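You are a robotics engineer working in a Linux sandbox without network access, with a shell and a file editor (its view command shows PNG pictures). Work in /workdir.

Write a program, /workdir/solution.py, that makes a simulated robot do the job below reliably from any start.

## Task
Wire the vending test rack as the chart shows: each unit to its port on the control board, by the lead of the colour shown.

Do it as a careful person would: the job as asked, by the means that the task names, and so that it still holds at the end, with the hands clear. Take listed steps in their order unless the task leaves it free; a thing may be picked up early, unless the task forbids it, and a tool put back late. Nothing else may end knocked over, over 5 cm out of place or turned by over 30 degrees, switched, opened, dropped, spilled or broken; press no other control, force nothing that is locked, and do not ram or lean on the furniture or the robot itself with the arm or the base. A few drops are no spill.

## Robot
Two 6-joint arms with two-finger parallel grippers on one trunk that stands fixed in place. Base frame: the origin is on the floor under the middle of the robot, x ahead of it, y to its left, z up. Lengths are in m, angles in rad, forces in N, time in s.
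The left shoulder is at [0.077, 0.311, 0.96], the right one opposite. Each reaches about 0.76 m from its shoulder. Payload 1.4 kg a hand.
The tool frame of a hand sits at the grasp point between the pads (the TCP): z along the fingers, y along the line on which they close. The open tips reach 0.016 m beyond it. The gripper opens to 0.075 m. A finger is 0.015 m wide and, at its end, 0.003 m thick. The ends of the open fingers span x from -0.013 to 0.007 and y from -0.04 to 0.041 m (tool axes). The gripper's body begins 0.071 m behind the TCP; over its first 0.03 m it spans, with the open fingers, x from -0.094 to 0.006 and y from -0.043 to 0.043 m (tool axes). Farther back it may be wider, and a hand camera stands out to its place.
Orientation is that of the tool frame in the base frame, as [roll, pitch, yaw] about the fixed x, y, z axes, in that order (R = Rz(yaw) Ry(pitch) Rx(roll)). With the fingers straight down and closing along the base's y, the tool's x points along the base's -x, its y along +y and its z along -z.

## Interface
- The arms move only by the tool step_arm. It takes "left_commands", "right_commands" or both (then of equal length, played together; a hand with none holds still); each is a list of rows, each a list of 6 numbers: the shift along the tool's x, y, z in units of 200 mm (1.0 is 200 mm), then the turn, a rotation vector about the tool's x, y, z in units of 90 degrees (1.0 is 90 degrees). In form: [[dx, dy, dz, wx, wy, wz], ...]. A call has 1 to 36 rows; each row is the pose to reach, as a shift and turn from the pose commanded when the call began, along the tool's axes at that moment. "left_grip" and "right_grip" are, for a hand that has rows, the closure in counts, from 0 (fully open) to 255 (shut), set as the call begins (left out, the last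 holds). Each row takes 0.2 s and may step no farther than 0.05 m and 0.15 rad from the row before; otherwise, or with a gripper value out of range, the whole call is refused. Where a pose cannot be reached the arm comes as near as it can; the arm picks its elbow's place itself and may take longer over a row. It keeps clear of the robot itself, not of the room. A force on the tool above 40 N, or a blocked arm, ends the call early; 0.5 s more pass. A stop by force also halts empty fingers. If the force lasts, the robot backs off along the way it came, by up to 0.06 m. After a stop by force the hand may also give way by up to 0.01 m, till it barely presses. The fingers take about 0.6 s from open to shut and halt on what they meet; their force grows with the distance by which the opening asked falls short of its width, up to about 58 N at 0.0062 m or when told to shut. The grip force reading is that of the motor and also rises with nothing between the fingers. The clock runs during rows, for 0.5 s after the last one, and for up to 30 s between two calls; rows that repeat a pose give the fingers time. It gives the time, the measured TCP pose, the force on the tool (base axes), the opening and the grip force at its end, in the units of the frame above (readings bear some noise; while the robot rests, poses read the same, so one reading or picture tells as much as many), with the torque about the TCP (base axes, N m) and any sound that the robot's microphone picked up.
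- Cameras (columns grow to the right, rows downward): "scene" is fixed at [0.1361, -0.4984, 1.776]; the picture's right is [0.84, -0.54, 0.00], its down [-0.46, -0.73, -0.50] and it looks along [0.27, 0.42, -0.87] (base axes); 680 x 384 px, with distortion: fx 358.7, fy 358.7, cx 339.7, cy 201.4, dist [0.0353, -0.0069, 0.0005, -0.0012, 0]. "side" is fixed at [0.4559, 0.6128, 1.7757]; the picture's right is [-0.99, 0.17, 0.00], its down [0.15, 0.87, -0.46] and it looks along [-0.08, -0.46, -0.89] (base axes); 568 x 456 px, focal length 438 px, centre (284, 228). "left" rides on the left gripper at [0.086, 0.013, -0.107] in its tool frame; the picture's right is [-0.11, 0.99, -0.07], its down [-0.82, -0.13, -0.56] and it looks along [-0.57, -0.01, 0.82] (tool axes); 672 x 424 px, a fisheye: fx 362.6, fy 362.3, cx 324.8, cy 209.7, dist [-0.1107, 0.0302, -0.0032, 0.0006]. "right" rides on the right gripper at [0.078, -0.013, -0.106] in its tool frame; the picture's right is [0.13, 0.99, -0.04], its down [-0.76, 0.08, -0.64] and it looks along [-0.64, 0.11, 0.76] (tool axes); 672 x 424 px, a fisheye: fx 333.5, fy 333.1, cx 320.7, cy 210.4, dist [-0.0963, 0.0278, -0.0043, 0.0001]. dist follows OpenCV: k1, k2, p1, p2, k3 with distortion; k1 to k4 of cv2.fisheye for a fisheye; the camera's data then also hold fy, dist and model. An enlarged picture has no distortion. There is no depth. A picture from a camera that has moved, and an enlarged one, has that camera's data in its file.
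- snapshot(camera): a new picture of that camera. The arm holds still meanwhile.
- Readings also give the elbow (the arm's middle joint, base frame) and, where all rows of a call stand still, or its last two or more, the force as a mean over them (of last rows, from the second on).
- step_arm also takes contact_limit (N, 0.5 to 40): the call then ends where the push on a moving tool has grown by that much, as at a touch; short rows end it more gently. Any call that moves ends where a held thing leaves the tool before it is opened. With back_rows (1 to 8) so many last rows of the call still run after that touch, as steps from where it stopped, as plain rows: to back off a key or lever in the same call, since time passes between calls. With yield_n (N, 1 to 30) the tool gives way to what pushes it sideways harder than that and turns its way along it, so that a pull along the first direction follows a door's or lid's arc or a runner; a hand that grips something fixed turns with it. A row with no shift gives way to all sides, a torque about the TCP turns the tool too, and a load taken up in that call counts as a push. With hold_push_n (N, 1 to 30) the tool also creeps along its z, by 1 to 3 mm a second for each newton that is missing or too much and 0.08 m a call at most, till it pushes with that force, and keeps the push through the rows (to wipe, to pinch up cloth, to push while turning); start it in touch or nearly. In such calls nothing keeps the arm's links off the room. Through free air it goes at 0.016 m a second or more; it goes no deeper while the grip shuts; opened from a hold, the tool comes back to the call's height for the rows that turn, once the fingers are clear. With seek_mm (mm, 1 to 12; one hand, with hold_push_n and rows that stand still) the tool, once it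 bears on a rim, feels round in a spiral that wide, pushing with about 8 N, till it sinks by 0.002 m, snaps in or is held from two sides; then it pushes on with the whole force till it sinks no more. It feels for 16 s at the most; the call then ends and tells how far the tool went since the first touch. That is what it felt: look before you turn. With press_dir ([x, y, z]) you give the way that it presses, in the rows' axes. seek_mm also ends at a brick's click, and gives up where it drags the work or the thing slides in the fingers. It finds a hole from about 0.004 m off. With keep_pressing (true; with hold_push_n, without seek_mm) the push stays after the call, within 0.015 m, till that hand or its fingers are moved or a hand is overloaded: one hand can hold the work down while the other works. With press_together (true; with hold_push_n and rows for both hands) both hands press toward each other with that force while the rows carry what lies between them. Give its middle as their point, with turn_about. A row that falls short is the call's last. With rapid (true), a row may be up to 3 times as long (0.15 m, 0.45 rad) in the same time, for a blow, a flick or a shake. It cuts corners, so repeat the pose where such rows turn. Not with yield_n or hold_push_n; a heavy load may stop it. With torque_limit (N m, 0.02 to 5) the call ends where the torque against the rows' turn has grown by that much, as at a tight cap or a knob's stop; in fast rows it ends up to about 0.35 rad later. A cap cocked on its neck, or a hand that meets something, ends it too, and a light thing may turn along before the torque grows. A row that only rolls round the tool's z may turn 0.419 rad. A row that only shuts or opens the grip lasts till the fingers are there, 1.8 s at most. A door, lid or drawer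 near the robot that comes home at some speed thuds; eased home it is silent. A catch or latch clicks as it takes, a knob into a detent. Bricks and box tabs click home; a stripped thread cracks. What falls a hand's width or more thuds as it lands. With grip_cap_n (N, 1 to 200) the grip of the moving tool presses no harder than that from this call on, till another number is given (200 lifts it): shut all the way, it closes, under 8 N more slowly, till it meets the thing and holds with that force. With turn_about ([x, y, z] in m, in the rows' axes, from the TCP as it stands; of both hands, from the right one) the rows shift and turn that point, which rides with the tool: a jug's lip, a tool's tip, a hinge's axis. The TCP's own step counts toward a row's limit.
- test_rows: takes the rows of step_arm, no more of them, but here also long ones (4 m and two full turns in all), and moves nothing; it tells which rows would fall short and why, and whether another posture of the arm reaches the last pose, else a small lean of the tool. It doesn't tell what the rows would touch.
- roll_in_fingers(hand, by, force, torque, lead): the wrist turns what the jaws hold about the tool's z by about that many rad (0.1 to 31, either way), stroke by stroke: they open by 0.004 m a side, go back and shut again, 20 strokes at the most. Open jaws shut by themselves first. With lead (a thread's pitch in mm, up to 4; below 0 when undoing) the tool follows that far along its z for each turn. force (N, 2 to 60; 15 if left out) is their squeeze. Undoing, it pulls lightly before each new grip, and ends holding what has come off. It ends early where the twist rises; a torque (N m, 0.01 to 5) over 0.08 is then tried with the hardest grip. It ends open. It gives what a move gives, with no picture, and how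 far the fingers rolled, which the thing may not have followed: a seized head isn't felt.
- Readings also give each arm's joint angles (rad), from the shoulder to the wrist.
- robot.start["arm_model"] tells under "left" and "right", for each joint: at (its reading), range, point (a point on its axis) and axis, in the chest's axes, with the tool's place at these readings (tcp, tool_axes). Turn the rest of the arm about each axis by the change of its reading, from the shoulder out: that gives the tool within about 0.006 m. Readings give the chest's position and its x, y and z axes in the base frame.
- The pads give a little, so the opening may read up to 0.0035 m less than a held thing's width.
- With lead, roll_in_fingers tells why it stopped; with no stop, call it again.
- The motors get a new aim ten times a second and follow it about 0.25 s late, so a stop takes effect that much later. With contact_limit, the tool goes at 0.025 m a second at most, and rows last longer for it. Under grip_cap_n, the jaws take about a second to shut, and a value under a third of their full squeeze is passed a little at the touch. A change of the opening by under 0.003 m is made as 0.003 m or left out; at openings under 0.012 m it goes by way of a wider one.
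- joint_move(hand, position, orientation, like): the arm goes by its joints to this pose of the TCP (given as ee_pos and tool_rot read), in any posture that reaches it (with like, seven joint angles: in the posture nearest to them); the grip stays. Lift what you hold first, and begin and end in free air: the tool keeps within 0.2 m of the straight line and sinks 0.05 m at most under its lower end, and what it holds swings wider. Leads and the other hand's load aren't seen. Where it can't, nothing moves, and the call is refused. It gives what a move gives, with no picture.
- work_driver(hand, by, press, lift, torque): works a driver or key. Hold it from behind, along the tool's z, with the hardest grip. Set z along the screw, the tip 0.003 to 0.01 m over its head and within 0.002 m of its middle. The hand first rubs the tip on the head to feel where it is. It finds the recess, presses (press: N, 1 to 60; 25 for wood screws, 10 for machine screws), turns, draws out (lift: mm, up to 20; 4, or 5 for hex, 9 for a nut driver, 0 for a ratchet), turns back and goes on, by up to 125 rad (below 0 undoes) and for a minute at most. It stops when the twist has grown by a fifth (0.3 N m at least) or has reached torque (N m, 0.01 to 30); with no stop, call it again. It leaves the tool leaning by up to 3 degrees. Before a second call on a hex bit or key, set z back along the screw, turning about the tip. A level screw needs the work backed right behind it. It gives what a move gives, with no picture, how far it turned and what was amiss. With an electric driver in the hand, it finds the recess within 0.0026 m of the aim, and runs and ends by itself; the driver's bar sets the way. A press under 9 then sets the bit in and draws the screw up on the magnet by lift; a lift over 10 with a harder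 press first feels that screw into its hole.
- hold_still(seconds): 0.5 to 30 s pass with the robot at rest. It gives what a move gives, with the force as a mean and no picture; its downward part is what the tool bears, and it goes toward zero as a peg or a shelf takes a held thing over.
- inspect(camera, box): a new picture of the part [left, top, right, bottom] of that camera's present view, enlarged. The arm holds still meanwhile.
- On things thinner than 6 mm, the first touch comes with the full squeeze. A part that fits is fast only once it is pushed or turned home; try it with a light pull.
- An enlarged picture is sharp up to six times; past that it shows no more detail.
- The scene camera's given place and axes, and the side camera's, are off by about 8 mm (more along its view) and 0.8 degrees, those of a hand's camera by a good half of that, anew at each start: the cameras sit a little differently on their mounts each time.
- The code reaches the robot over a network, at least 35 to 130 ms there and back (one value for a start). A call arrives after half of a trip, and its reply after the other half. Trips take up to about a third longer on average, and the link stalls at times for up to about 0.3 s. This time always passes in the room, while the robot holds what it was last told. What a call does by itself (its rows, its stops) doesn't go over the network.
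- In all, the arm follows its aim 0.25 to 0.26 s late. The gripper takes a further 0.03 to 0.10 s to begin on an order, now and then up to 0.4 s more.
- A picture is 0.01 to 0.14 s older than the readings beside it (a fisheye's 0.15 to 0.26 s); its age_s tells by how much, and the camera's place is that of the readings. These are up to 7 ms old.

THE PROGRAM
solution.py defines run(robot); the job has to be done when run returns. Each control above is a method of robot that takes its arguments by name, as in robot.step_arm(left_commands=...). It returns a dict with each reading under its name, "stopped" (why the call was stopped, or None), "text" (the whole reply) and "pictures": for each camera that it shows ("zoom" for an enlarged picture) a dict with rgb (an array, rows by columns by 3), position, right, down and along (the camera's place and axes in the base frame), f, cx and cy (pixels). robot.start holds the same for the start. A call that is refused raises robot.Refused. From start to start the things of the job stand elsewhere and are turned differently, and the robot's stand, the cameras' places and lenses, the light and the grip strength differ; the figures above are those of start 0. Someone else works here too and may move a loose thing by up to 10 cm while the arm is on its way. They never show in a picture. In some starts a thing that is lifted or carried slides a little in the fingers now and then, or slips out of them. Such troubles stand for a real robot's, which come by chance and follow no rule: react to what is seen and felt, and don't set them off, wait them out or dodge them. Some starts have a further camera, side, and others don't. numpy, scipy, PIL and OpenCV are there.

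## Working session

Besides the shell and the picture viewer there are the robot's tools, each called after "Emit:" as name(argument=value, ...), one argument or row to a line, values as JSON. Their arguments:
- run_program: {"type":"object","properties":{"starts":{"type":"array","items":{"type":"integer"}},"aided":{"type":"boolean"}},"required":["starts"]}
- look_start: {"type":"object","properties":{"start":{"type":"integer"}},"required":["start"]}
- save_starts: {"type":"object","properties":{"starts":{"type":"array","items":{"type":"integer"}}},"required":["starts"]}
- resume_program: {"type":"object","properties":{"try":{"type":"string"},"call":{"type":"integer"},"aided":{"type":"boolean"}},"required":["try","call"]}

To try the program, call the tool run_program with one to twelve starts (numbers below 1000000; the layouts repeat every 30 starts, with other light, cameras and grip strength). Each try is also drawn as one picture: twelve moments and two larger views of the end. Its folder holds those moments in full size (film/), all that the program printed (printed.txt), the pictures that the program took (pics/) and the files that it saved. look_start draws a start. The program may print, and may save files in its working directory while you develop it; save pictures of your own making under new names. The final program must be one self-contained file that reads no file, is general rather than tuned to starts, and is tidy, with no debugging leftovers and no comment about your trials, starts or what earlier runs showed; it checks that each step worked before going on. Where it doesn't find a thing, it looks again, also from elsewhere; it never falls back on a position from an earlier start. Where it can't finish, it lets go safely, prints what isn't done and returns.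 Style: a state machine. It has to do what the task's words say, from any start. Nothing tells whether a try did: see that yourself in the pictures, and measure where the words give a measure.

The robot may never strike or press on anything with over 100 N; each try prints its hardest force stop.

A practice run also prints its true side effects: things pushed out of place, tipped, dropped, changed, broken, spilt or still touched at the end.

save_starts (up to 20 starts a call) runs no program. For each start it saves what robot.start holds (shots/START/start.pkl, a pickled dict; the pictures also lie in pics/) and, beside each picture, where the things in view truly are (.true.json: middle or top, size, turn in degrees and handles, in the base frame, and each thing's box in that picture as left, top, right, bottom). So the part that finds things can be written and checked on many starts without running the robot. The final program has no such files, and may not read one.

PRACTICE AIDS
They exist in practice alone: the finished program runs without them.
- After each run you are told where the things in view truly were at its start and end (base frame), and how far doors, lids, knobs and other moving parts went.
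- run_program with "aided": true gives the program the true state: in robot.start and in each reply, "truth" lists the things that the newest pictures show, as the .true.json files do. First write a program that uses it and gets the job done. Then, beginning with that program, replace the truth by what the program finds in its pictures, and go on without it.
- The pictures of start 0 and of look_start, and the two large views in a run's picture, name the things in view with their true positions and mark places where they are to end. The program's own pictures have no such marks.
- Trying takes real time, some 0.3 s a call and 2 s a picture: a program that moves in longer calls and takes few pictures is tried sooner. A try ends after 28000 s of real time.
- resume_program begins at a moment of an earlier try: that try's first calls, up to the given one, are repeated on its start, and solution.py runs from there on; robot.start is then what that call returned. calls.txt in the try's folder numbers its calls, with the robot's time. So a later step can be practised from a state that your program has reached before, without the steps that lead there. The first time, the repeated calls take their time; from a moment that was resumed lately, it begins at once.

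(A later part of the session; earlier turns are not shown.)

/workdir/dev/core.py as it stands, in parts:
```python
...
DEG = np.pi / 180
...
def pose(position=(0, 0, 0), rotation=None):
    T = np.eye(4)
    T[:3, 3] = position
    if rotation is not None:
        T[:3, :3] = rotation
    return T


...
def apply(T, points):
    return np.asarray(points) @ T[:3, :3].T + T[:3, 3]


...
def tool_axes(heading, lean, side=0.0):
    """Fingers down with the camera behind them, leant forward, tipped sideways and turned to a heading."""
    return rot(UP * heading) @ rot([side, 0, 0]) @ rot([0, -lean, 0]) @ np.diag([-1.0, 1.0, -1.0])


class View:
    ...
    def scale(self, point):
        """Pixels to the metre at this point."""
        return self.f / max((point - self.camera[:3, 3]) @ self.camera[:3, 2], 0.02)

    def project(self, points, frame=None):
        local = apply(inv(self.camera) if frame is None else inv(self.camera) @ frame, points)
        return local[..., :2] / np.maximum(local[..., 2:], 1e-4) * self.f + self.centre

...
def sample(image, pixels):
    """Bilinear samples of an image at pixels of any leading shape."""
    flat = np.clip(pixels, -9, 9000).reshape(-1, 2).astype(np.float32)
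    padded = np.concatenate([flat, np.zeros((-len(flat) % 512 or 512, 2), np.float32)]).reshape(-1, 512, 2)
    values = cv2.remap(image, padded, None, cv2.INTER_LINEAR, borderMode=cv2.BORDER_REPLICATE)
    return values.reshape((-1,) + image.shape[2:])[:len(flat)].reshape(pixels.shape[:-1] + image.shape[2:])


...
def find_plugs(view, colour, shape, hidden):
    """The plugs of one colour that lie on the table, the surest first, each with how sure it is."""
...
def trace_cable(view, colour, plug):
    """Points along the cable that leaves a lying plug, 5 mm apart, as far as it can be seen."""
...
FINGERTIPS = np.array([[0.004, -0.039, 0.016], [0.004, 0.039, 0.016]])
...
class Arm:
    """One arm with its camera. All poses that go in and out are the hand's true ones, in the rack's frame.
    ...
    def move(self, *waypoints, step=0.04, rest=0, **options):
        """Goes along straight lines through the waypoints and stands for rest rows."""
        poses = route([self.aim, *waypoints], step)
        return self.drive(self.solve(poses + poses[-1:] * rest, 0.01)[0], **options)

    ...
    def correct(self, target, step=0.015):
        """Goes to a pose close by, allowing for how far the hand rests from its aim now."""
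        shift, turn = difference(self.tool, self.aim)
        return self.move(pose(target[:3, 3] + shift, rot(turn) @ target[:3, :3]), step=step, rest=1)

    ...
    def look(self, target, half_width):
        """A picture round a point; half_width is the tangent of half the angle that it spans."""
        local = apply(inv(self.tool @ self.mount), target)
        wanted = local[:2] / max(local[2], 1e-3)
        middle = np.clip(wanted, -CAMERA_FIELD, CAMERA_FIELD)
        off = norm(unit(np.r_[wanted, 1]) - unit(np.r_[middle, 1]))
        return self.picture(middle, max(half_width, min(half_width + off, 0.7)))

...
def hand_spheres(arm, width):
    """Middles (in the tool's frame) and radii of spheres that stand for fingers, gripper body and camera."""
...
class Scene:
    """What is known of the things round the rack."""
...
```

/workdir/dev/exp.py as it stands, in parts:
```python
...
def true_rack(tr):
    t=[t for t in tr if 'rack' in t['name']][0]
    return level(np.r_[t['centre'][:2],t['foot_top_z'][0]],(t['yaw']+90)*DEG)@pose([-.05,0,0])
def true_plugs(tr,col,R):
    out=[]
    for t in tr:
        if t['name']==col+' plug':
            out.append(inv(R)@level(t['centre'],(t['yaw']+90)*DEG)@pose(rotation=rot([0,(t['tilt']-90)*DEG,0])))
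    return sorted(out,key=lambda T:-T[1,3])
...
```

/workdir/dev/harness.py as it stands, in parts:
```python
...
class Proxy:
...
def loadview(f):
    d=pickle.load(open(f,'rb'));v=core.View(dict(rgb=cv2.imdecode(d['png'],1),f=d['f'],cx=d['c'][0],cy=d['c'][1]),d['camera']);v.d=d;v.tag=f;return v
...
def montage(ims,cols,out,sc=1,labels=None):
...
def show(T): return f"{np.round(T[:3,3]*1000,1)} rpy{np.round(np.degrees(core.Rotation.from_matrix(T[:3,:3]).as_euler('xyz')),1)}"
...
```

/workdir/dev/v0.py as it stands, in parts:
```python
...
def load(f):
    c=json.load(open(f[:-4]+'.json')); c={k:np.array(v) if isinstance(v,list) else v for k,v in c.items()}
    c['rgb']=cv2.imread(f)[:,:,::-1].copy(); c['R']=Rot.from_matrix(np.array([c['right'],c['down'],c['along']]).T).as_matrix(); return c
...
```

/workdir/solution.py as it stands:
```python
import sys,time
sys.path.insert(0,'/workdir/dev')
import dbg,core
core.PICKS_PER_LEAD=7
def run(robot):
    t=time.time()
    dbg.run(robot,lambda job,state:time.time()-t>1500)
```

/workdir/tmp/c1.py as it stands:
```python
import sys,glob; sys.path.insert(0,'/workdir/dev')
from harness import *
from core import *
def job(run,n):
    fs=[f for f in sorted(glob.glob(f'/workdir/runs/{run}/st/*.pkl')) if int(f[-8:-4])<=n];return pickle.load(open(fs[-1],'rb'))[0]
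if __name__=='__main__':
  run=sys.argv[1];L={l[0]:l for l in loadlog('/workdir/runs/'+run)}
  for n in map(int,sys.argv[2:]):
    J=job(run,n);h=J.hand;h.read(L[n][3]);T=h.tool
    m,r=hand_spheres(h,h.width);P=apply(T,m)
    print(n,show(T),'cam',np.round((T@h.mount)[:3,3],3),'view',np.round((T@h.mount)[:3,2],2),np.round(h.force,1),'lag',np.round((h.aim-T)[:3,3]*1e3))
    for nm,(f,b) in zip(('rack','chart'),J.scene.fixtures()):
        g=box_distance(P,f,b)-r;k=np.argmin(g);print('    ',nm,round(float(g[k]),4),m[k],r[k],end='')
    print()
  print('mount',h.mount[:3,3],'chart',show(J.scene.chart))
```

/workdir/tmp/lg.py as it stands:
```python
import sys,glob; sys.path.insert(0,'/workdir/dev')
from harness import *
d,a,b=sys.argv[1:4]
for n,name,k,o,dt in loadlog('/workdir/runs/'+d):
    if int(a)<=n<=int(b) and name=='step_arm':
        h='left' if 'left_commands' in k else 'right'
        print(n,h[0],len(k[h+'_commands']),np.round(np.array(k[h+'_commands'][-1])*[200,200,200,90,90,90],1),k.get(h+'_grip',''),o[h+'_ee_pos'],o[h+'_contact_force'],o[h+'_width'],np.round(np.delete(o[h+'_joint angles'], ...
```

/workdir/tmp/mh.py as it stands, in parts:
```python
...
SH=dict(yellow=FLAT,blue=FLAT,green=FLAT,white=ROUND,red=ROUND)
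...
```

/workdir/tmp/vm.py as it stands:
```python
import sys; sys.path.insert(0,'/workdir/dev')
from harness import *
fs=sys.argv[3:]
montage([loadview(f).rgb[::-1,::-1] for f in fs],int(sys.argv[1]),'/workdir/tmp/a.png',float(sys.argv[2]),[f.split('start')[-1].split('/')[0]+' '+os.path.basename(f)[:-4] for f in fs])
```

```bash
cd /workdir && cat > tmp/cc.py <<'E'
import sys,re,glob,numpy as np
nums=lambda s:[float(x) for x in re.findall(r'-?\d+\.\d*',s)]
for p in sys.argv[1:]:
  for d in sorted(glob.glob(f'/workdir/runs/{p}*'),key=lambda d:int(d.split('start')[1])):
    C=[];H={0:[],1:[]}
    for l in open(d+'/out.txt'):
        m=re.match(r'\[(\d+)\] t=(\d+) rt=(\d+) (\w+) (\w+) (\w+)',l)
        if m:col=m[5]
        if 'centre_camera' in l:C.append(l.split('camera')[1].strip())
        if 'measure_hold True' in l:H[col not in('blue','yellow')].append(nums(l)[1:4])
    print(d.split('start')[1],*[f'{c} hold {np.round(np.median(H[k],0),1)}' for k,c in enumerate(C)],sep='\t')
E
python3 tmp/cc.py 023; cat > tmp/cc2.py <<'E'
import sys; sys.path.insert(0,'/workdir/tmp')
from c1 import *
ims=[];lab=[]
for run,k in (('023_start0',1),('023_start29',1),('023_start11',0),('023_start11',1),('023_start5',1),('023_start19',0)):
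    J=job(run,40);h=J.hands[k];V=[loadview(f) for f in sorted(glob.glob(f'/workdir/runs/{run}/v/*_{h.name[0]}_calibrate.pkl'))]
    im=np.dstack([np.max([v.rgb.max(2) for v in V],0)]*3).astype(np.uint8);v=V[0]
    for m,c in((h.given_mount,(255,0,0)),(h.mount,(0,255,0))):
        v.camera=m
        for p in v.project(FINGERTIPS):cv2.circle(im,(int(p[0]),int(p[1])),3,c,-1)
    ims.append(im[::-1,::-1][60:380,120:560].copy());lab.append(run+h.name)
montage(ims,3,'/workdir/tmp/a.png',1,lab)
E
python3 tmp/cc2.py
```

```text
0	True [-2.5  6.7  2.4] hold [-11.4   0.2  10.8]	True [-8.8  1.1  5.1] hold [-11.   -0.6  10.5]
1	True [-3.1  6.1 -3.5] hold [-12.8  -0.8  11.3]	True [-1.1  5.6  3.4] hold [-10.5  -0.2  10. ]
2	True [ 1.3  1.5 -4.3] hold [-9.6  0.6 11.4]	True [-4.4 -1.8  2.9] hold [-9.9 -0.2  9.5]
3	True [ 0.1 -2.3 -0.8] hold [-7.6 -0.2  9.9]	True [-1.5  8.1 -1.1] hold [-9.8 -1.  10.4]
5	True [3.3 0.4 3.8] hold [-10.7   1.1  10.3]	True [-6.   1.5  2. ] hold [-9.4  0.6 10. ]
6	True [-1.5  2.2  3.4] hold [-10.5  -0.2  10.5]	True [ 7.   5.2 -2. ] hold [-10.2  -0.1  10. ]
8	True [-2.5 -2.6  7. ] hold [-9.8 -0.1 10.8]	True [-10.   -2.1   8.5] hold [-9.6 -0.2  9.8]
9	True [ 0.5  0.6 -3.1] hold [-7.3 -0.9 11.2]	True [ 5.2 -0.2 -3.7] hold [-10.   -0.1  10.1]
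11	True [-2.4 -7.   7.8] hold [-10.9  -0.6  10.6]	False [0. 0. 0.] hold [-11.    5.5  10.5]
12	True [-4.1 -1.8 -1.6] hold [-11.4   0.   10.3]	True [-0.9  2.5  3.3] hold [-10.4   0.9  11.1]
19	True [-0.3 -2.9  2.2] hold [-8.9 -0.2 11.3]	True [-3.4  0.5  4.9] hold [-9.3 -1.1 10.4]
29	True [-2.8  1.6 -6.1] hold [-11.7   0.3   9.2]	True [  6.9   4.8 -11.1] hold [-11.   -2.9   9.6]
```

View /workdir/tmp/a.png

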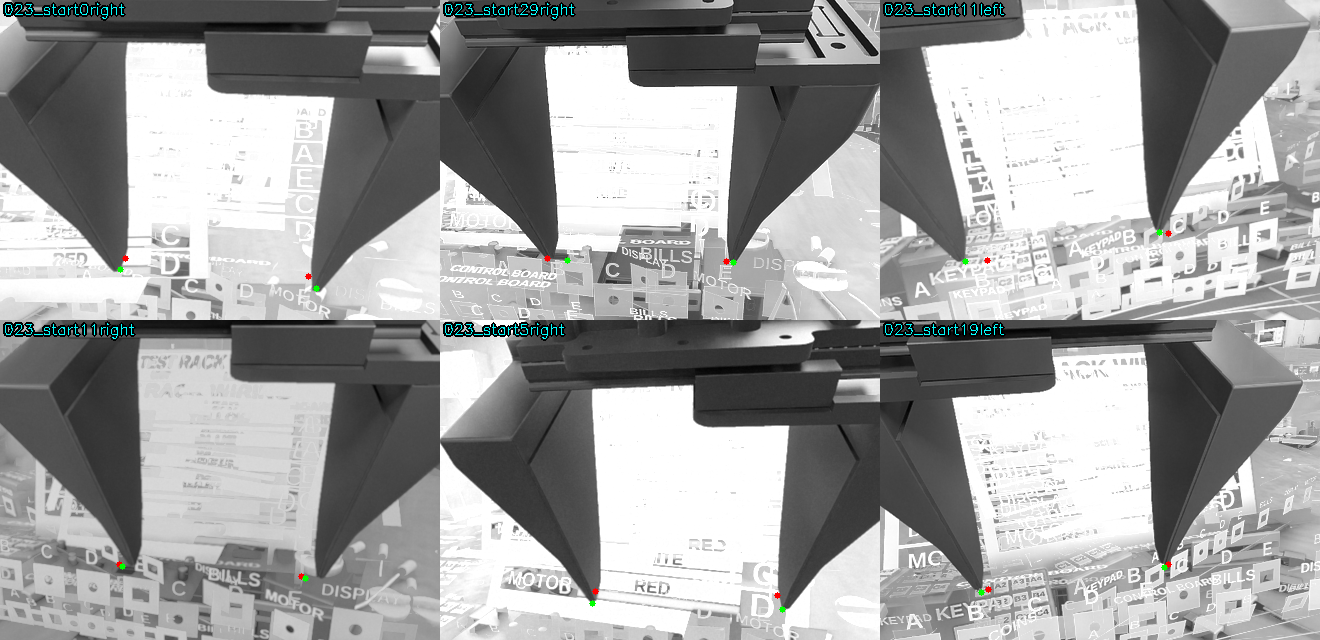

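```bash
cd /workdir && cat > dev/exp7.py <<'E'
from dbg import *
def run(robot):
    sys.stdout=open('out.txt','w',1);robot=Proxy(robot)
    L,R=[Arm(robot,n) for n in('left','right')];out=[]
    for a,b in((L,R),(R,L)):
        s=a.side
        b.move(pose([.42,-.15*s,.92],tool_axes(0,0)),rest=1)
        a.move(pose([.36,.06*s,1.05],tool_axes(-90*s*DEG,55*DEG)),rest=1)
        for hd in(0,90*s):
            b.move(pose([.42 if not hd else .36,(-.15 if not hd else -.22)*s,.92],tool_axes(-hd*DEG,0)),rest=1)
            v=a.look(apply(b.tool,[.0,0,-.11]),.6);out.append((v.tag,b.tool,b.mount))
        a.move(pose([.3,.4*s,1.0],tool_axes(0,0)),rest=1)
    pickle.dump(out,open('o.pkl','wb'))
E
echo "import sys;sys.path.insert(0,'/workdir/dev')
from exp7 import run" > solution.py
```

```text
(no output)
```

Emit:
run_program(
  starts=[8],
  aided=true,
)

```text
start 8: the program ran to its end; ended at 30 s after 14 calls; force stops 0; side effects: none; picture: runs/024_start8/film.png
truly, at the start (base frame, m): yellow lead middle [0.596, 0.333, 0.745]; yellow plug middle [0.704, 0.33, 0.749], turned -111.0 degrees; yellow plug middle [0.679, 0.264, 0.749], turned -111.0 degrees; blue lead middle [0.325, 0.113, 0.745]; blue plug middle [0.407, 0.146, 0.749], turned -91.0 degrees; blue plug middle [0.406, 0.076, 0.749], turned -91.0 degrees; green lead middle [0.327, -0.118, 0.745]; green plug middle [0.409, -0.084, 0.749], turned -91.0 degrees; green plug middle [0.408, -0.154, 0.749], turned -91.0 degrees; white lead middle [0.583, -0.266, 0.745]; white plug middle [0.689, -0.225, 0.749], turned -87.0 degrees; white plug middle [0.693, -0.295, 0.749], turned -87.0 degrees; red lead middle [0.545, -0.519, 0.742]; red plug middle [0.648, -0.456, 0.749],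 turned -75.0 degrees; red plug middle [0.666, -0.524, 0.749], turned -75.0 degrees; vending test rack middle [0.504, 0.02, 0.805], turned -91.0 degrees
truly, at the end (base frame, m): yellow lead middle [0.596, 0.333, 0.745]; yellow plug middle [0.704, 0.33, 0.749], turned -111.0 degrees; blue lead middle [0.325, 0.113, 0.745]; blue plug middle [0.407, 0.146, 0.749], turned -91.0 degrees; blue plug middle [0.406, 0.076, 0.749], turned -91.0 degrees; green lead middle [0.327, -0.118, 0.745]; green plug middle [0.409, -0.084, 0.749], turned -91.0 degrees; green plug middle [0.408, -0.154, 0.749], turned -91.0 degrees; white lead middle [0.583, -0.266, 0.745]; white plug middle [0.689, -0.225, 0.749], turned -87.0 degrees; white plug middle [0.693, -0.295, 0.749], turned -87.0 degrees; red lead middle [0.545, -0.519, 0.742]; red plug middle [0.648, -0.456, 0.749], turned -75.0 degrees; red plug middle [0.666, -0.524, 0.749], turned -75.0 degrees; vending test rack middle [0.504, 0.02, 0.805], turned -91.0 degrees; wiring chart middle [0.699, 0.014, 0.875], turned -90.0 degrees
```

```bash
cd /workdir && cat > tmp/c2.py <<'E'
import sys; sys.path.insert(0,'/workdir/tmp')
from c1 import *
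d='/workdir/runs/024_start8/';ims=[]
class A:pass
for tag,T,M in pickle.load(open(d+'o.pkl','rb')):
    v=loadview(d+f'v/{tag}.pkl');im=(255*(v.rgb/255)**.6).astype(np.uint8);a=A();a.mount=M
    m,r=hand_spheres(a,.075);P=apply(T,m)
    for p,q,rr in zip(P,v.project(P),r):cv2.circle(im,(int(q[0]),int(q[1])),max(1,int(rr*v.scale(p))),(0,255,0),1)
    q=v.project((T@M)[:3,3]);cv2.circle(im,(int(q[0]),int(q[1])),4,(255,0,0),-1)
    ims.append(im[::-1,::-1]);print(v.scale((T@M)[:3,3]),show(M))
montage(ims,2,'/workdir/tmp/a.png',1)
E
python3 tmp/c2.py
```

```text
1586.495255177701 [  84.2   -3.8 -106.5] rpy[-34.2   2.6  89.5]
1666.9688402578056 [  84.2   -3.8 -106.5] rpy[-34.2   2.6  89.5]
1575.540169192675 [  87.5    7.3 -108.4] rpy[-37.9   4.6  98.3]
1694.4402592952208 [  87.5    7.3 -108.4] rpy[-37.9   4.6  98.3]
```

View /workdir/tmp/a.png

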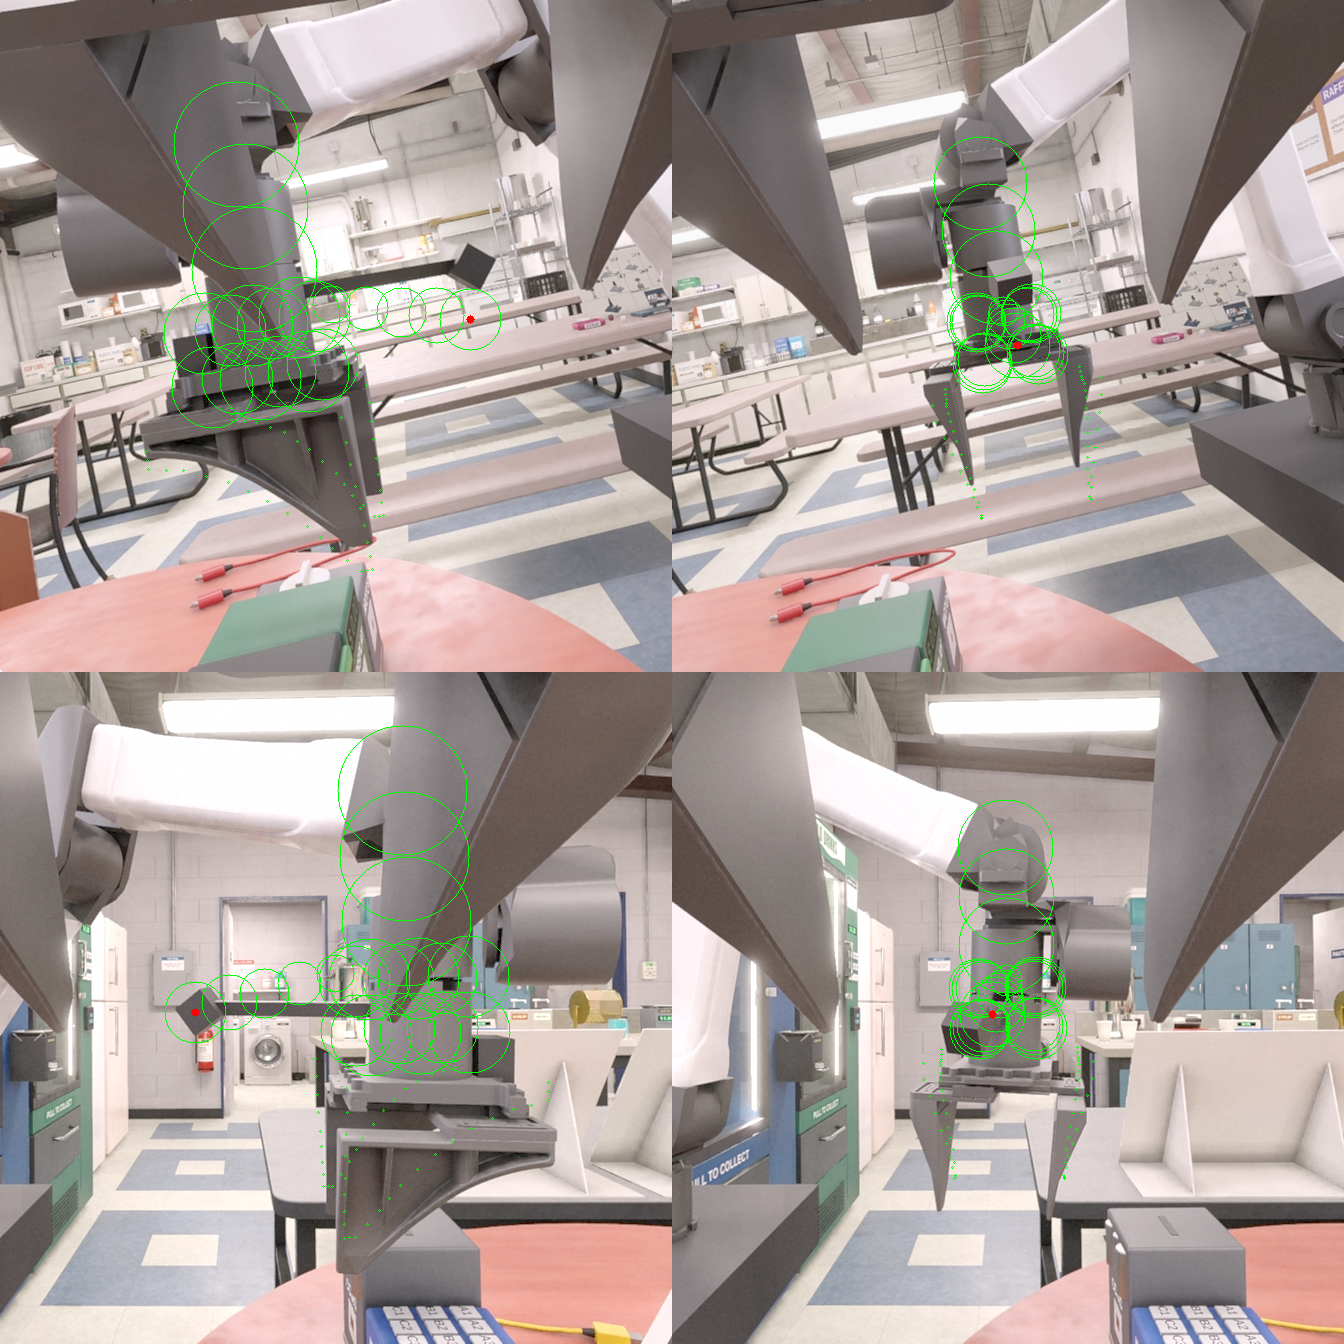

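```bash
cd /workdir
cat > tmp/top.py <<'E'
import sys; sys.path.insert(0,'/workdir/tmp')
from mh import *
ims=[];lab=[]
for a in sys.argv[2:]:
    s,c=a.split(':');d=f'/workdir/runs/{sys.argv[1]}_start{s}';side='l' if c=='y' else 'r';col=dict(y='yellow',w='white',r='red')[c]
    fs=sorted(glob.glob(d+f'/v/*_{side}_look_out.pkl'));v=loadview(fs[2]);sg=1 if c=='y' else -1
    for f in sorted(glob.glob(d+'/v/*.pkl')):
        try:R=true_rack(pickle.load(open(f,'rb'))['truth']);break
        except IndexError:pass
    g=np.moveaxis(np.mgrid[.36:-.1:-.001,sg*.38+.2:sg*.38-.2:-.001,.002:1:1][...,0],0,-1)
    im=sample(v.rgb,v.project(g)).astype(np.uint8);P=lambda p:(int((g[0,0,1]-p[1])*1e3),int((.36-p[0])*1e3))
    cv2.rectangle(im,P([-.003,-.315]),P([.098,.315]),(0,255,0),1)
    for x in(.017,.078):cv2.circle(im,P([x,sg*.28]),9,(0,255,0),1)
    T=true_plugs(v.d['truth'],col,R)
    for t in T:cv2.circle(im,P(t[:3,3]),3,(255,0,255),-1)
    for p,q in find_plugs(v,col,SH[col],Scene().hidden)[:2]:
        for w in trace_cable(v,col,p)[::2]:cv2.circle(im,P(w),1,(0,0,255),-1)
    ims.append(im);lab.append(f'{a} face x {R[0,3]:.3f} y {R[1,3]:.3f}')
montage(ims,4,'/workdir/tmp/a.png',1,lab)
E
python3 tmp/top.py 023 0:w 1:w 3:w 6:w 8:w 11:w 29:w 1:r 8:y 9:y 29:y 19:y
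```

```text
(no output)
```

View /workdir/tmp/a.png

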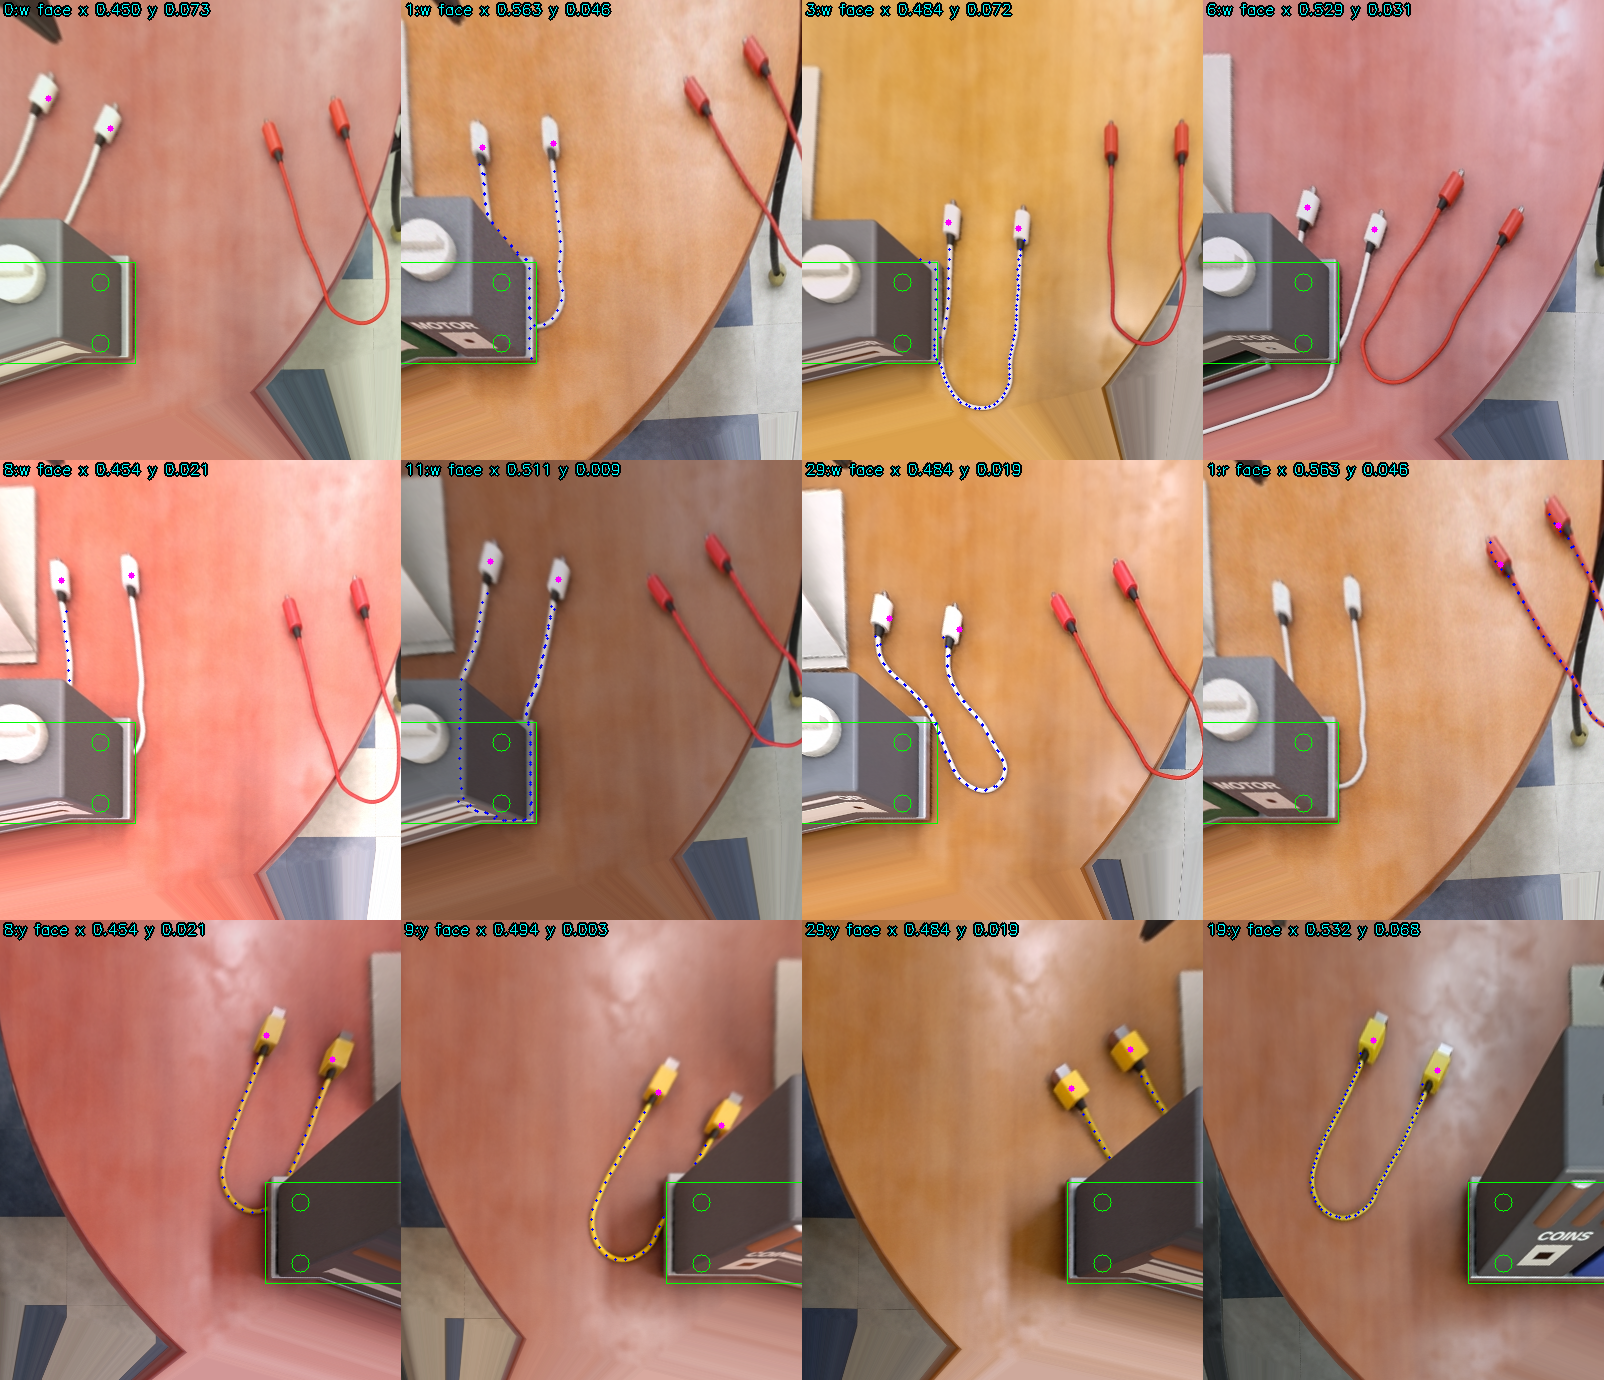

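```bash
cd /workdir && sed -n '/DRAG yellow/,/LOCATE/p' runs/023_start19/out.txt | head -4 | cut -c1-230; python3 tmp/lg.py 023_start19 178 190; sed -n '/DRAG red/,/LOCATE/p' runs/023_start19/out.txt | cut -c1-230| grep -v LOC; echo; sed -n '/PICK yellow/,/LOCATE white/p' runs/023_start3/out.txt | grep -E "PLAN|measure|plan_grasp \(|RECOV" | cut -c1-200 | head -19; echo;  sed -n '/ENTER yellow COINS/,/LOCATE white/p' runs/023_start1/out.txt | cut -c1-160 | grep -v '!!'
```

```text
[177] t=199 rt=353 DRAG yellow None ([239.9 409.2   7. ] rpy[  0.   0. -26.], [209.3 346.    7. ] rpy[  0.   0. -26.])
      plan_grasp None 
      plan_grasp (twist  rpy[13.  0.  0.] hold [-11.5   0.    9.8] rpy[180.  46. 180.] open 0.026 plug [156.6 369.9   3.5] rpy[  0.    0.  -20.4], [ 50.8 390.   12. ] rpy[  0.    0.  -10.2]) 
[188] t=216 rt=366 CHOOSE_LEAD yellow None ([239.9 409.2   7. ] rpy[  0.   0. -26.], [209.3 346.    7. ] rpy[  0.   0. -26.])
178 l 9 [-49.4  47.1 246.8   1.1 -23.4  23.8] 167 [0.7083, 0.4256, 0.8005] [-15.3, -4.4, 2.2] 0.026 [-0.23  1.24  0.77  0.35  1.26 -0.63]  
179 l 3 [16.  -3.8 15.4 -0.  -0.2 -0. ]  [0.7086, 0.4266, 0.7777] [-3.8, -0.2, 1.2] 0.026 [-0.23  1.28  0.77  0.31  1.26 -0.63]  
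180 l 2 [ 6.8 -1.7  6.7 -0.1 -0.2  0. ]  [0.711, 0.4277, 0.7703] [2.9, 0.6, -0.6] 0.026 [-0.23  1.29  0.79  0.27  1.26 -0.63]  
181 l 3 [ 0.  0.  0.  0. -0. -0.] 255 [0.7109, 0.4276, 0.7699] [1.0, -0.1, 0.9] 0.0 [-0.23  1.3   0.79  0.27  1.26 -0.63]  
182 l 1 [-17.4   5.9 -17.1  -0.   -0.    0. ]  [0.7078, 0.4277, 0.7841] [14.0, 3.5, -4.2] 0.0 [-0.23  1.26  0.79  0.31  1.26 -0.63]  
183 l 2 [ 24.2  -6.2 -25.9   0.7   0.6  -5.5]  [0.674, 0.4355, 0.7854] [13.1, 4.0, -2.2] 0.0 [-0.27  1.11  1.07  0.21  1.23 -0.58]  
184 l 2 [ 25.   -4.2 -25.7   0.7   0.6  -5.5]  [0.6382, 0.4458, 0.7852] [-6.6, -2.1, -0.4] 0.0 [-0.32  1.    1.28  0.14  1.2  -0.52]  
185 l 2 [ 25.5  -2.1 -25.5   0.6   0.6  -5.5]  [0.6046, 0.4552, 0.7848] [6.3, 2.2, -2.0] 0.0 [-0.36  0.92  1.44  0.1   1.16 -0.47]  
186 l 1 [10.7 -0.1 10.6  0.   0.  -0. ]  [0.6066, 0.4561, 0.7785] [-7.1, -3.0, 2.3] 0.0 [-0.36  0.93  1.45  0.06  1.16 -0.47]  
187 l 3 [ 0.  0.  0.  0. -0. -0.] 207 [0.6067, 0.4559, 0.779] [0.7, -0.1, 0.1] 0.0141 [-0.36  0.93  1.45  0.06  1.16 -0.47]  
188 l 5 [-35.7   0.5 -35.4  -0.   -0.    0. ]  [0.6039, 0.454, 0.8174] [-0.2, -0.8, -0.4] 0.0141 [-0.36  0.85  1.42  0.18  1.16 -0.47]  
189 l 7 [-107.5  -75.4 -145.6   -5.9   21.    -8. ] 0 [0.5586, 0.3881, 1.0061] [-4.3, -0.9, -2.1] 0.0748 [-0.18  0.87  0.49  1.37  1.48 -0.24]  
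[356] t=428 rt=668 DRAG red None ([ 264.6 -502.3    7. ] rpy[  0.   0. -12.], [ 250.3 -570.4    7. ] rpy[  0.   0. -12.])
      plan_grasp (twist  rpy[0. 0. 0.] hold [-10.3   0.   11. ] rpy[180.  40. 180.] open 0.026 plug [ 210.4 -489.1    3.5] rpy[  0.    0.  -11.1], [ 123.2 -460.    12. ] rpy[ 0.   0.  -5.5]) 
[367] t=444 rt=682 CHOOSE_LEAD red None ([ 264.6 -503.3    7. ] rpy[ 0.  0. -8.], [ 250.3 -570.4    7. ] rpy[  0.   0. -12.])
[369] t=446 rt=687 DRAG red None ([ 264.6 -503.3    7. ] rpy[ 0.  0. -8.], [ 250.3 -570.4    7. ] rpy[  0.   0. -12.])
      plan_grasp (twist  rpy[0. 0. 0.] hold [-10.3   0.   11. ] rpy[180.  40. 180.] open 0.026 plug [ 211.5 -494.9    3.5] rpy[  0.    0.  -10.5], [ 122.4 -460.    12. ] rpy[ 0.   0.  -5.2]) 
[380] t=462 rt=708 CHOOSE_LEAD red None ([ 194.4 -459.     7. ] rpy[ 0.  0. 14.], [ 241.  -567.1    7. ] rpy[ 0.  0. -2.])

      measure_hold True w 0.017 [-15.8  -0.2   8.8] rpy[ 179.7   47.2 -180. ]
[211] t=254 rt=460 PLAN yellow None ([-98. 263.   7.] rpy[ 0.  0. -1.], [-68. 232.   9.] rpy[  0. -11.  20.])
      plan_grasp (twist  rpy[ 0.  0. 24.] hold [-10.3   0.   11. ] rpy[180.  40. 180.] open 0.040 plug [-67.6 229.    5.3] rpy[ 7.3  5.7 22.5], [-13.  67.  45.] rpy[0. 0. 0.]) 
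      measure_hold True w 0.0173 [ 9.1 -2.2 10.3] rpy[-176.6   54.7 -177.1]
      measure_hold True w 0.0173 [11.9 -1.7  9.1] rpy[-177.    52.3 -177.2]
[223] t=269 rt=491 RECOVER yellow B 
[230] t=278 rt=505 PLAN yellow None ([-87. 265.   7.] rpy[ 0.  0. 41.], [-86.  64.   9.] rpy[ -0. -12. -16.])
      plan_grasp (twist  rpy[0. 0. 0.] hold [-10.3   0.   11. ] rpy[180.  40. 180.] open 0.040 plug [-84.9 266.5   6.4] rpy[-0.7  2.6 41.2], [-13. 268.  45.] rpy[0. 0. 0.]) 
      measure_hold True w 0.017 [-7.9 -0.1  9.9] rpy[-179.7   39.2 -179.8]
      measure_hold True w 0.017 [-7.6 -0.2  9.8] rpy[-179.6   39.2 -179.8]
[265] t=316 rt=575 PLAN yellow COINS ([-11. 267.  44.] rpy[0. 0. 0.], [-81.  75.   9.] rpy[  0. -12. -46.])
      plan_grasp (twist  rpy[0. 0. 0.] hold [-10.3   0.   11. ] rpy[180.  40. 180.] open 0.040 plug [-79.2  76.1   5.1] rpy[ -1.9   6.4 -47.1], [-13.  67.  45.] rpy[0. 0. 0.]) 
[272] t=324 rt=587 PLAN yellow B ([-11. 267.  44.] rpy[0. 0. 0.], [-81.  75.   9.] rpy[  0. -12. -46.])
      plan_grasp (twist  rpy[0. 0. 0.] hold [-10.3   0.   11. ] rpy[180.  40. 180.] open 0.040 plug [-77.4  76.6   7.3] rpy[  2.6   5.  -44.8], [-13.  67.  45.] rpy[0. 0. 0.]) 
[276] t=329 rt=594 PLAN yellow B ([-11. 267.  44.] rpy[0. 0. 0.], [-81.  75.   9.] rpy[  0. -12. -46.])
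      plan_grasp (twist  rpy[0. 0. 0.] hold [-10.9   0.   10.4] rpy[180.  43. 180.] open 0.040 plug [-78.9  76.1   5. ] rpy[ -1.8   7.4 -47. ], [-13.  67.  45.] rpy[0. 0. 0.]) 
[280] t=335 rt=600 PLAN yellow B ([-11. 267.  44.] rpy[0. 0. 0.], [-81.  75.   9.] rpy[  0. -12. -46.])
      plan_grasp (twist  rpy[0. 0. 0.] hold [-10.3   0.   11. ] rpy[180.  40. 180.] open 0.040 plug [-80.2  76.1   7.3] rpy[ -0.2   9.3 -46.3], [-13.  67.  45.] rpy[0. 0. 0.]) 

[263] t=292 rt=550 ENTER yellow COINS ([-26.7 267.8  46. ] rpy[ 0. -1.  1.], [-10.7  66.2  46. ] rpy[0. 0. 0.])
      press None F 3  read [-4.5 -0.8 -0. ] enc [-22.  268.6  47. ] rpy[ 0.1 -0.3 -0.1] w 0.017
      press None F 6  read [-8.2  0.5 -0.9] enc [-17.8 268.3  47.4] rpy[ 0.  -1.2 -0.1] w 0.017
      sight_rack True tip [ 5.1 -0.7  1.9] [-19.9 267.4  46.4] rpy[-0.1 -1.2 -0.2]
[267] t=295 rt=560 PUSH yellow COINS 
      press None F 10  read [-11.3   0.1   4.1] enc [-17.  267.6  45.5] rpy[-0.3 -0.6 -0.2] w 0.017
      press None F 12  read [-14.2  -0.6   5.5] enc [-15.7 267.7  45.9] rpy[-0.3 -0.5 -0.1] w 0.017
      press None F 14  read [-22.2   0.6   7.8] enc [-15.4 266.1  45.8] rpy[-0.3 -0.3 -0.2] w 0.017
      press None F 16  read [-20.2   0.    8. ] enc [-14.4 267.2  45.7] rpy[-0.5 -0.4 -0.1] w 0.017
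      press None F 18  read [-19.5   0.8   9.9] enc [-13.1 266.9  45.9] rpy[-0.5 -0.4  0.1] w 0.017
      press None F 20  read [-21.4   0.7  11. ] enc [-12.5 267.1  45.8] rpy[-0.5 -0.4  0. ] w 0.017
      press None F 22  read [-22.2   0.9  11. ] enc [-12.  266.5  46.3] rpy[-0.7 -0.1  0.1] w 0.017
      press None F 24  read [-26.4   0.3  13.2] enc [-11.5 266.4  46.2] rpy[-0.7 -0.1  0.1] w 0.017
      press stopped in row 3 (left hand): the force on the tool passed its limit at 40 N (the readings are from after the stop); the commanded pose is now the m
      press None F 3  read [-3.7 -0.6  0.8] enc [-14.1 266.9  45.3] rpy[-0.7  0.3  0.1] w 0.017
      sight_rack True tip [11.1 -0.6  1.1] [-13.9 267.3  46.2] rpy[-0.7  0.2  0.1]
      press None F -2  read [-0.8  0.2  3.5] enc [-15.3 267.3  45.4] rpy[-0.6  0.5  0.1] w 0.017
      press None F 0  read [-1.9 -0.1  3.4] enc [-14.7 266.7  45.6] rpy[-0.6 -0.   0. ] w 0.017
[282] t=313 rt=594 CHECK yellow COINS ([-11.7 267.3  46. ] rpy[-0. -2.  1.], [-10.7  66.2  46. ] rpy[0. 0. 0.])
      sight_rack True 
      in_socket [-14.4 268.   45. ] rpy[1.1 0.7 1.2] 
[285] t=314 rt=598 CHOOSE_LEAD yellow COINS ([-11.7 267.3  46. ] rpy[-0. -2.  1.], [-10.7  66.2  46. ] rpy[0. 0. 0.])
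[286] t=317 rt=600 LOCATE white COINS 
```

```bash
cd /workdir && grep -A26 -B3 "REGRIP yellow" runs/023_start1/out.txt | grep -E "CHECK|in_socket|press" | cut -c1-130; echo; grep -A14 "ENTER red MOTOR" runs/023_start5/out.txt | grep -vE "PUSH|ALIGN|RECOV|!!" | cut -c1-130 | head -34; python3 tmp/lg.py 023_start19 372 375; python3 tmp/vm.py 6 .42 $(ls runs/023_start3/v/* | awk -F/ '{n=substr($4,1,4)+0} (n>=211 && n<=223 && $0!~/sight/) || (n>=272 && n<=275)') $(ls runs/023_start11/v/*measure* | awk -F/ '{n=substr($4,1,4)+0} (n>=230 && n<=242) || n<52')
```

```text
[429] t=536 rt=846 CHECK yellow B ([-11.7 267.3  46. ] rpy[ 0. -1.  1.], [-10.7  66.2  46. ] rpy[ 0.  0. -1.])
      in_socket [-15.1  67.8  45. ] rpy[ 0.   0.7 -0.3] 
      press None F 10  read [-14.9   2.1   2.7] enc [-11.8  69.   46. ] rpy[ 0.2 -0.6 -0.2] w 0.0173
      press None F 12  read [-18.8   2.8   3.7] enc [-11.1  69.2  46.2] rpy[ 0.4 -0.4 -0.1] w 0.017
      press None F 14  read [-18.4   2.3   3.3] enc [-10.6  69.3  46.6] rpy[ 0.3 -0.5  0.1] w 0.017
      press None F 16  read [-20.2   1.4   3.8] enc [-10.1  69.6  47. ] rpy[ 0.5 -0.4 -0.1] w 0.017
      press None F 18  read [-22.9   2.2   4. ] enc [-9.6 69.7 47.2] rpy[ 0.5 -0.4  0.1] w 0.017
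      press None F 20  read [-24.9   1.4   4.3] enc [-8.7 69.9 47.5] rpy[ 0.4 -0.6  0.1] w 0.017
      press None F 22  read [-27.6   2.    6.5] enc [-8.3 70.1 47.3] rpy[ 0.6 -0.4  0.2] w 0.017
      press stopped in row 3 (left hand): the force on the tool passed its limit at 40 N (the readings are from after the stop); t
      press None F 3  read [-5.4  0.5  2.1] enc [-13.4  68.1  45.4] rpy[ 0.4 -0.  -0.1] w 0.017
      press None F -2  read [-5.7  2.6  5.5] enc [-15.9  67.2  43.6] rpy[ 0.2 -0.1 -0.5] w 0.017
      press None F 0  read [-0.5  0.2 -0.1] enc [-15.8  66.8  44.2] rpy[ 0.2 -0.6 -0.2] w 0.017
[454] t=562 rt=890 CHECK yellow B ([-12.7 266.4  46. ] rpy[ 0. -1.  2.], [-11.7  66.2  45. ] rpy[ 0.  1. -1.])
      in_socket [-13.3  67.4  45. ] rpy[ 0.3 -0.2 -0.3] 
[457] t=564 rt=893 CHECK blue A ([-10.9 177.2  45. ] rpy[0. 1. 0.], [-11.3 107.2  45. ] rpy[ 0.  1. -1.])
      in_socket [-12.9 108.5  45. ] rpy[ 0.3 -0.6 -0.1] 
[460] t=566 rt=895 CHECK blue KEYPAD ([-10.9 177.2  45. ] rpy[0. 1. 0.], [-11.3 107.2  45. ] rpy[ 0.  1. -1.])
[463] t=568 rt=899 CHECK yellow COINS ([-12.7 266.4  46. ] rpy[ 0. -1.  2.], [-11.7  66.2  45. ] rpy[ 0.  1. -1.])
      in_socket [-15.  267.5  45. ] rpy[0.6 0.5 2.6] 
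      press None F 10  read [-17.9   0.    8.1] enc [-13.3 269.6  45.1] rpy[ 0.2 -0.5  0.4] w 0.017
      press None F 12 snap read [-12.6  -1.3   4.3] enc [-10.9 269.3  45.4] rpy[ 0.2 -0.9  0.3] w 0.017
      press None F 3  read [-6.7  0.1 -1.2] enc [-11.8 269.7  45.9] rpy[ 0.  -0.6  0.4] w 0.017
      press None F -2  read [-4.3 -0.7  2.6] enc [-13.3 269.8  44.2] rpy[ 0.  -0.3  0.4] w 0.017
      press None F 0  read [ 0.6 -0.4  0.6] enc [-12.7 268.7  45. ] rpy[ 0.1 -0.6  0.4] w 0.017
[481] t=586 rt=925 CHECK yellow COINS ([-10.7 267.3  45. ] rpy[0. 1. 0.], [-11.7  66.2  45. ] rpy[ 0.  0. -1.])
      in_socket [-13.8 267.6  45. ] rpy[ 0.  -0.2 -0.1] 

[409] t=465 rt=897 ENTER red MOTOR ([-14.7 -15.8  45. ] rpy[0. 0. 0.], [ -27.1 -280.6   44. ] rpy[ 0. -1. -0.])
      press None F 3  read [-2.7 -0.6  0.6] enc [ -20.1 -278.5   46.2] rpy[ 0.  -0.3 -0.1] w 0.0125
      press None F 6  read [-8.7  0.6  1.2] enc [ -17.5 -278.8   46.7] rpy[ 0.1 -0.5  0.1] w 0.0125
      sight_rack True tip [3.5 0.1 1. ] [ -19.  -279.    45.8] rpy[ 0.1 -0.4  0.2]
      press None F 10  read [-11.8  -0.6   6.2] enc [ -18.1 -279.2   45.3] rpy[-0.1 -0.2  0.1] w 0.0125
      press None F 12  read [-12.1  -0.8   3.2] enc [ -17.3 -279.    44.7] rpy[ 0.1 -0.1  0.1] w 0.0125
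      press None F 14  read [-13.8  -0.1   7.1] enc [ -16.7 -279.    44.4] rpy[0.1 0.  0.1] w 0.0125
      press None F 16  read [-16.8  -1.7   7. ] enc [ -15.9 -278.8   43.9] rpy[ 0.1 -0.1 -0. ] w 0.0125
      press None F 18  read [-17.6   0.4   8.7] enc [ -15.4 -278.6   43.3] rpy[0.  0.2 0. ] w 0.0125
      press None F 20  read [-18.7   0.6   9.7] enc [ -15.  -278.5   42.9] rpy[0.2 0.3 0.1] w 0.0125
      press None F 22  read [-19.2   1.5   9.7] enc [ -14.4 -278.8   42.8] rpy[ 0.3  0.3 -0. ] w 0.0125
      press None F 24  read [-22.3   0.5   9.4] enc [ -14.  -278.7   42.9] rpy[0.2 0.3 0.2] w 0.0125
      press None F 26  read [-25.   -0.9  11.7] enc [ -13.6 -278.8   43. ] rpy[0.2 0.2 0.1] w 0.0125
      press None F 3  read [-8.   0.1  2.5] enc [ -17.2 -279.1   41.4] rpy[-0.   1.   0.1] w 0.0125
--
[450] t=509 rt=992 ENTER red MOTOR ([-14.6 -16.8  44. ] rpy[0. 0. 1.], [ -28.1 -280.7   44. ] rpy[ 0. -1. -0.])
      press None F 3  read [-3.5 -0.4  0.7] enc [ -20.1 -278.6   45.9] rpy[ 0.2 -0.2 -0.1] w 0.0123
      press None F 6  read [-6.1 -1.3 -0.5] enc [ -18.  -278.9   46.9] rpy[ 0.3 -0.4 -0.1] w 0.0123
      sight_rack True tip [3.  0.  1.2] [ -19.5 -279.    46. ] rpy[ 0.3 -0.3  0.1]
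      press None F 10  read [-11.5  -0.7   4.2] enc [ -17.9 -279.5   45.5] rpy[ 0.3 -0.4 -0. ] w 0.0123
      press None F 12  read [-12.7  -1.4   5.8] enc [ -16.6 -279.2   44.9] rpy[ 0.  -0.4 -0.1] w 0.0125
      press None F 14  read [-15.6  -1.1   6.2] enc [ -15.9 -279.4   44.8] rpy[ 0.1 -0.  -0.2] w 0.0125
      press None F 16  read [-16.    0.6   5.8] enc [ -15.4 -279.2   44.4] rpy[ 0.   0.  -0.1] w 0.0125
      press None F 18  read [-18.5  -1.4   8.2] enc [ -14.7 -279.1   43.9] rpy[ 0.   0.  -0.1] w 0.0125
      press None F 20  read [-20.3   0.4   8.9] enc [ -14.2 -279.1   43.7] rpy[ 0.   0.  -0.1] w 0.0125
      press None F 22  read [-21.8  -0.9   9.4] enc [ -13.8 -279.2   43.8] rpy[ 0.1  0.  -0.1] w 0.0125
      press None F 24  read [-22.4   0.1   9.8] enc [ -13.5 -279.1   43.7] rpy[ 0.1  0.3 -0. ] w 0.0125
      press None F 26  read [-23.3   0.9  13. ] enc [ -12.8 -279.1   43.3] rpy[ 0.1  0.2 -0.1] w 0.0125
      press None F 3  read [-3.5 -0.8 -0.6] enc [ -16.2 -279.    41.9] rpy[-0.1  1.2  0.2] w 0.0125
--
[477] t=535 rt=1054 ENTER red MOTOR ([-14.6 -16.8  44. ] rpy[0. 1. 2.], [ -28.1 -280.7   45. ] rpy[-0.  1. -0.])
      press None F 3  read [-3.6  1.3  1.2] enc [ -18.9 -278.9   45.6] rpy[ 0.  -0.3 -0.1] w 0.0125
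      press None F 6  read [-0.7  0.3 -3.8] enc [ -17.3 -277.8   45.8] rpy[ 0.2 -0.4  0.1] w 0.0125
      sight_rack True tip [ 3.7  0.3 -0.2] [ -18.8 -278.8   44.7] rpy[ 0.1 -0.3  0.2]
372 r 3 [13.  -0.3 10.   0.2  0.7  0. ]  [0.6955, -0.4398, 0.7775] [-0.4, -0.8, 1.2] 0.0262 [-0.21  1.26  0.8   0.32  1.63  0.09]  
373 r 3 [ 0.  0.  0. -0. -0.  0.] 255 [0.6955, -0.4398, 0.7776] [-4.4, 0.6, 0.3] 0.0002 [-0.21  1.26  0.79  0.33  1.63  0.08]  
374 r 1 [-17.    0.4 -18.4  -0.   -0.    0. ]  [0.6914, -0.4384, 0.7869] [6.4, -0.9, -2.0] 0.0002 [-0.21  1.24  0.77  0.39  1.63  0.09]  
375 r 2 [ 21.8   4.1 -21.6  -1.3  -0.   -1.3]  [0.6663, -0.4262, 0.7944] [13.0, -3.0, -2.0] 0.0002 [-0.2   1.07  1.1   0.23  1.62  0.08]  
```

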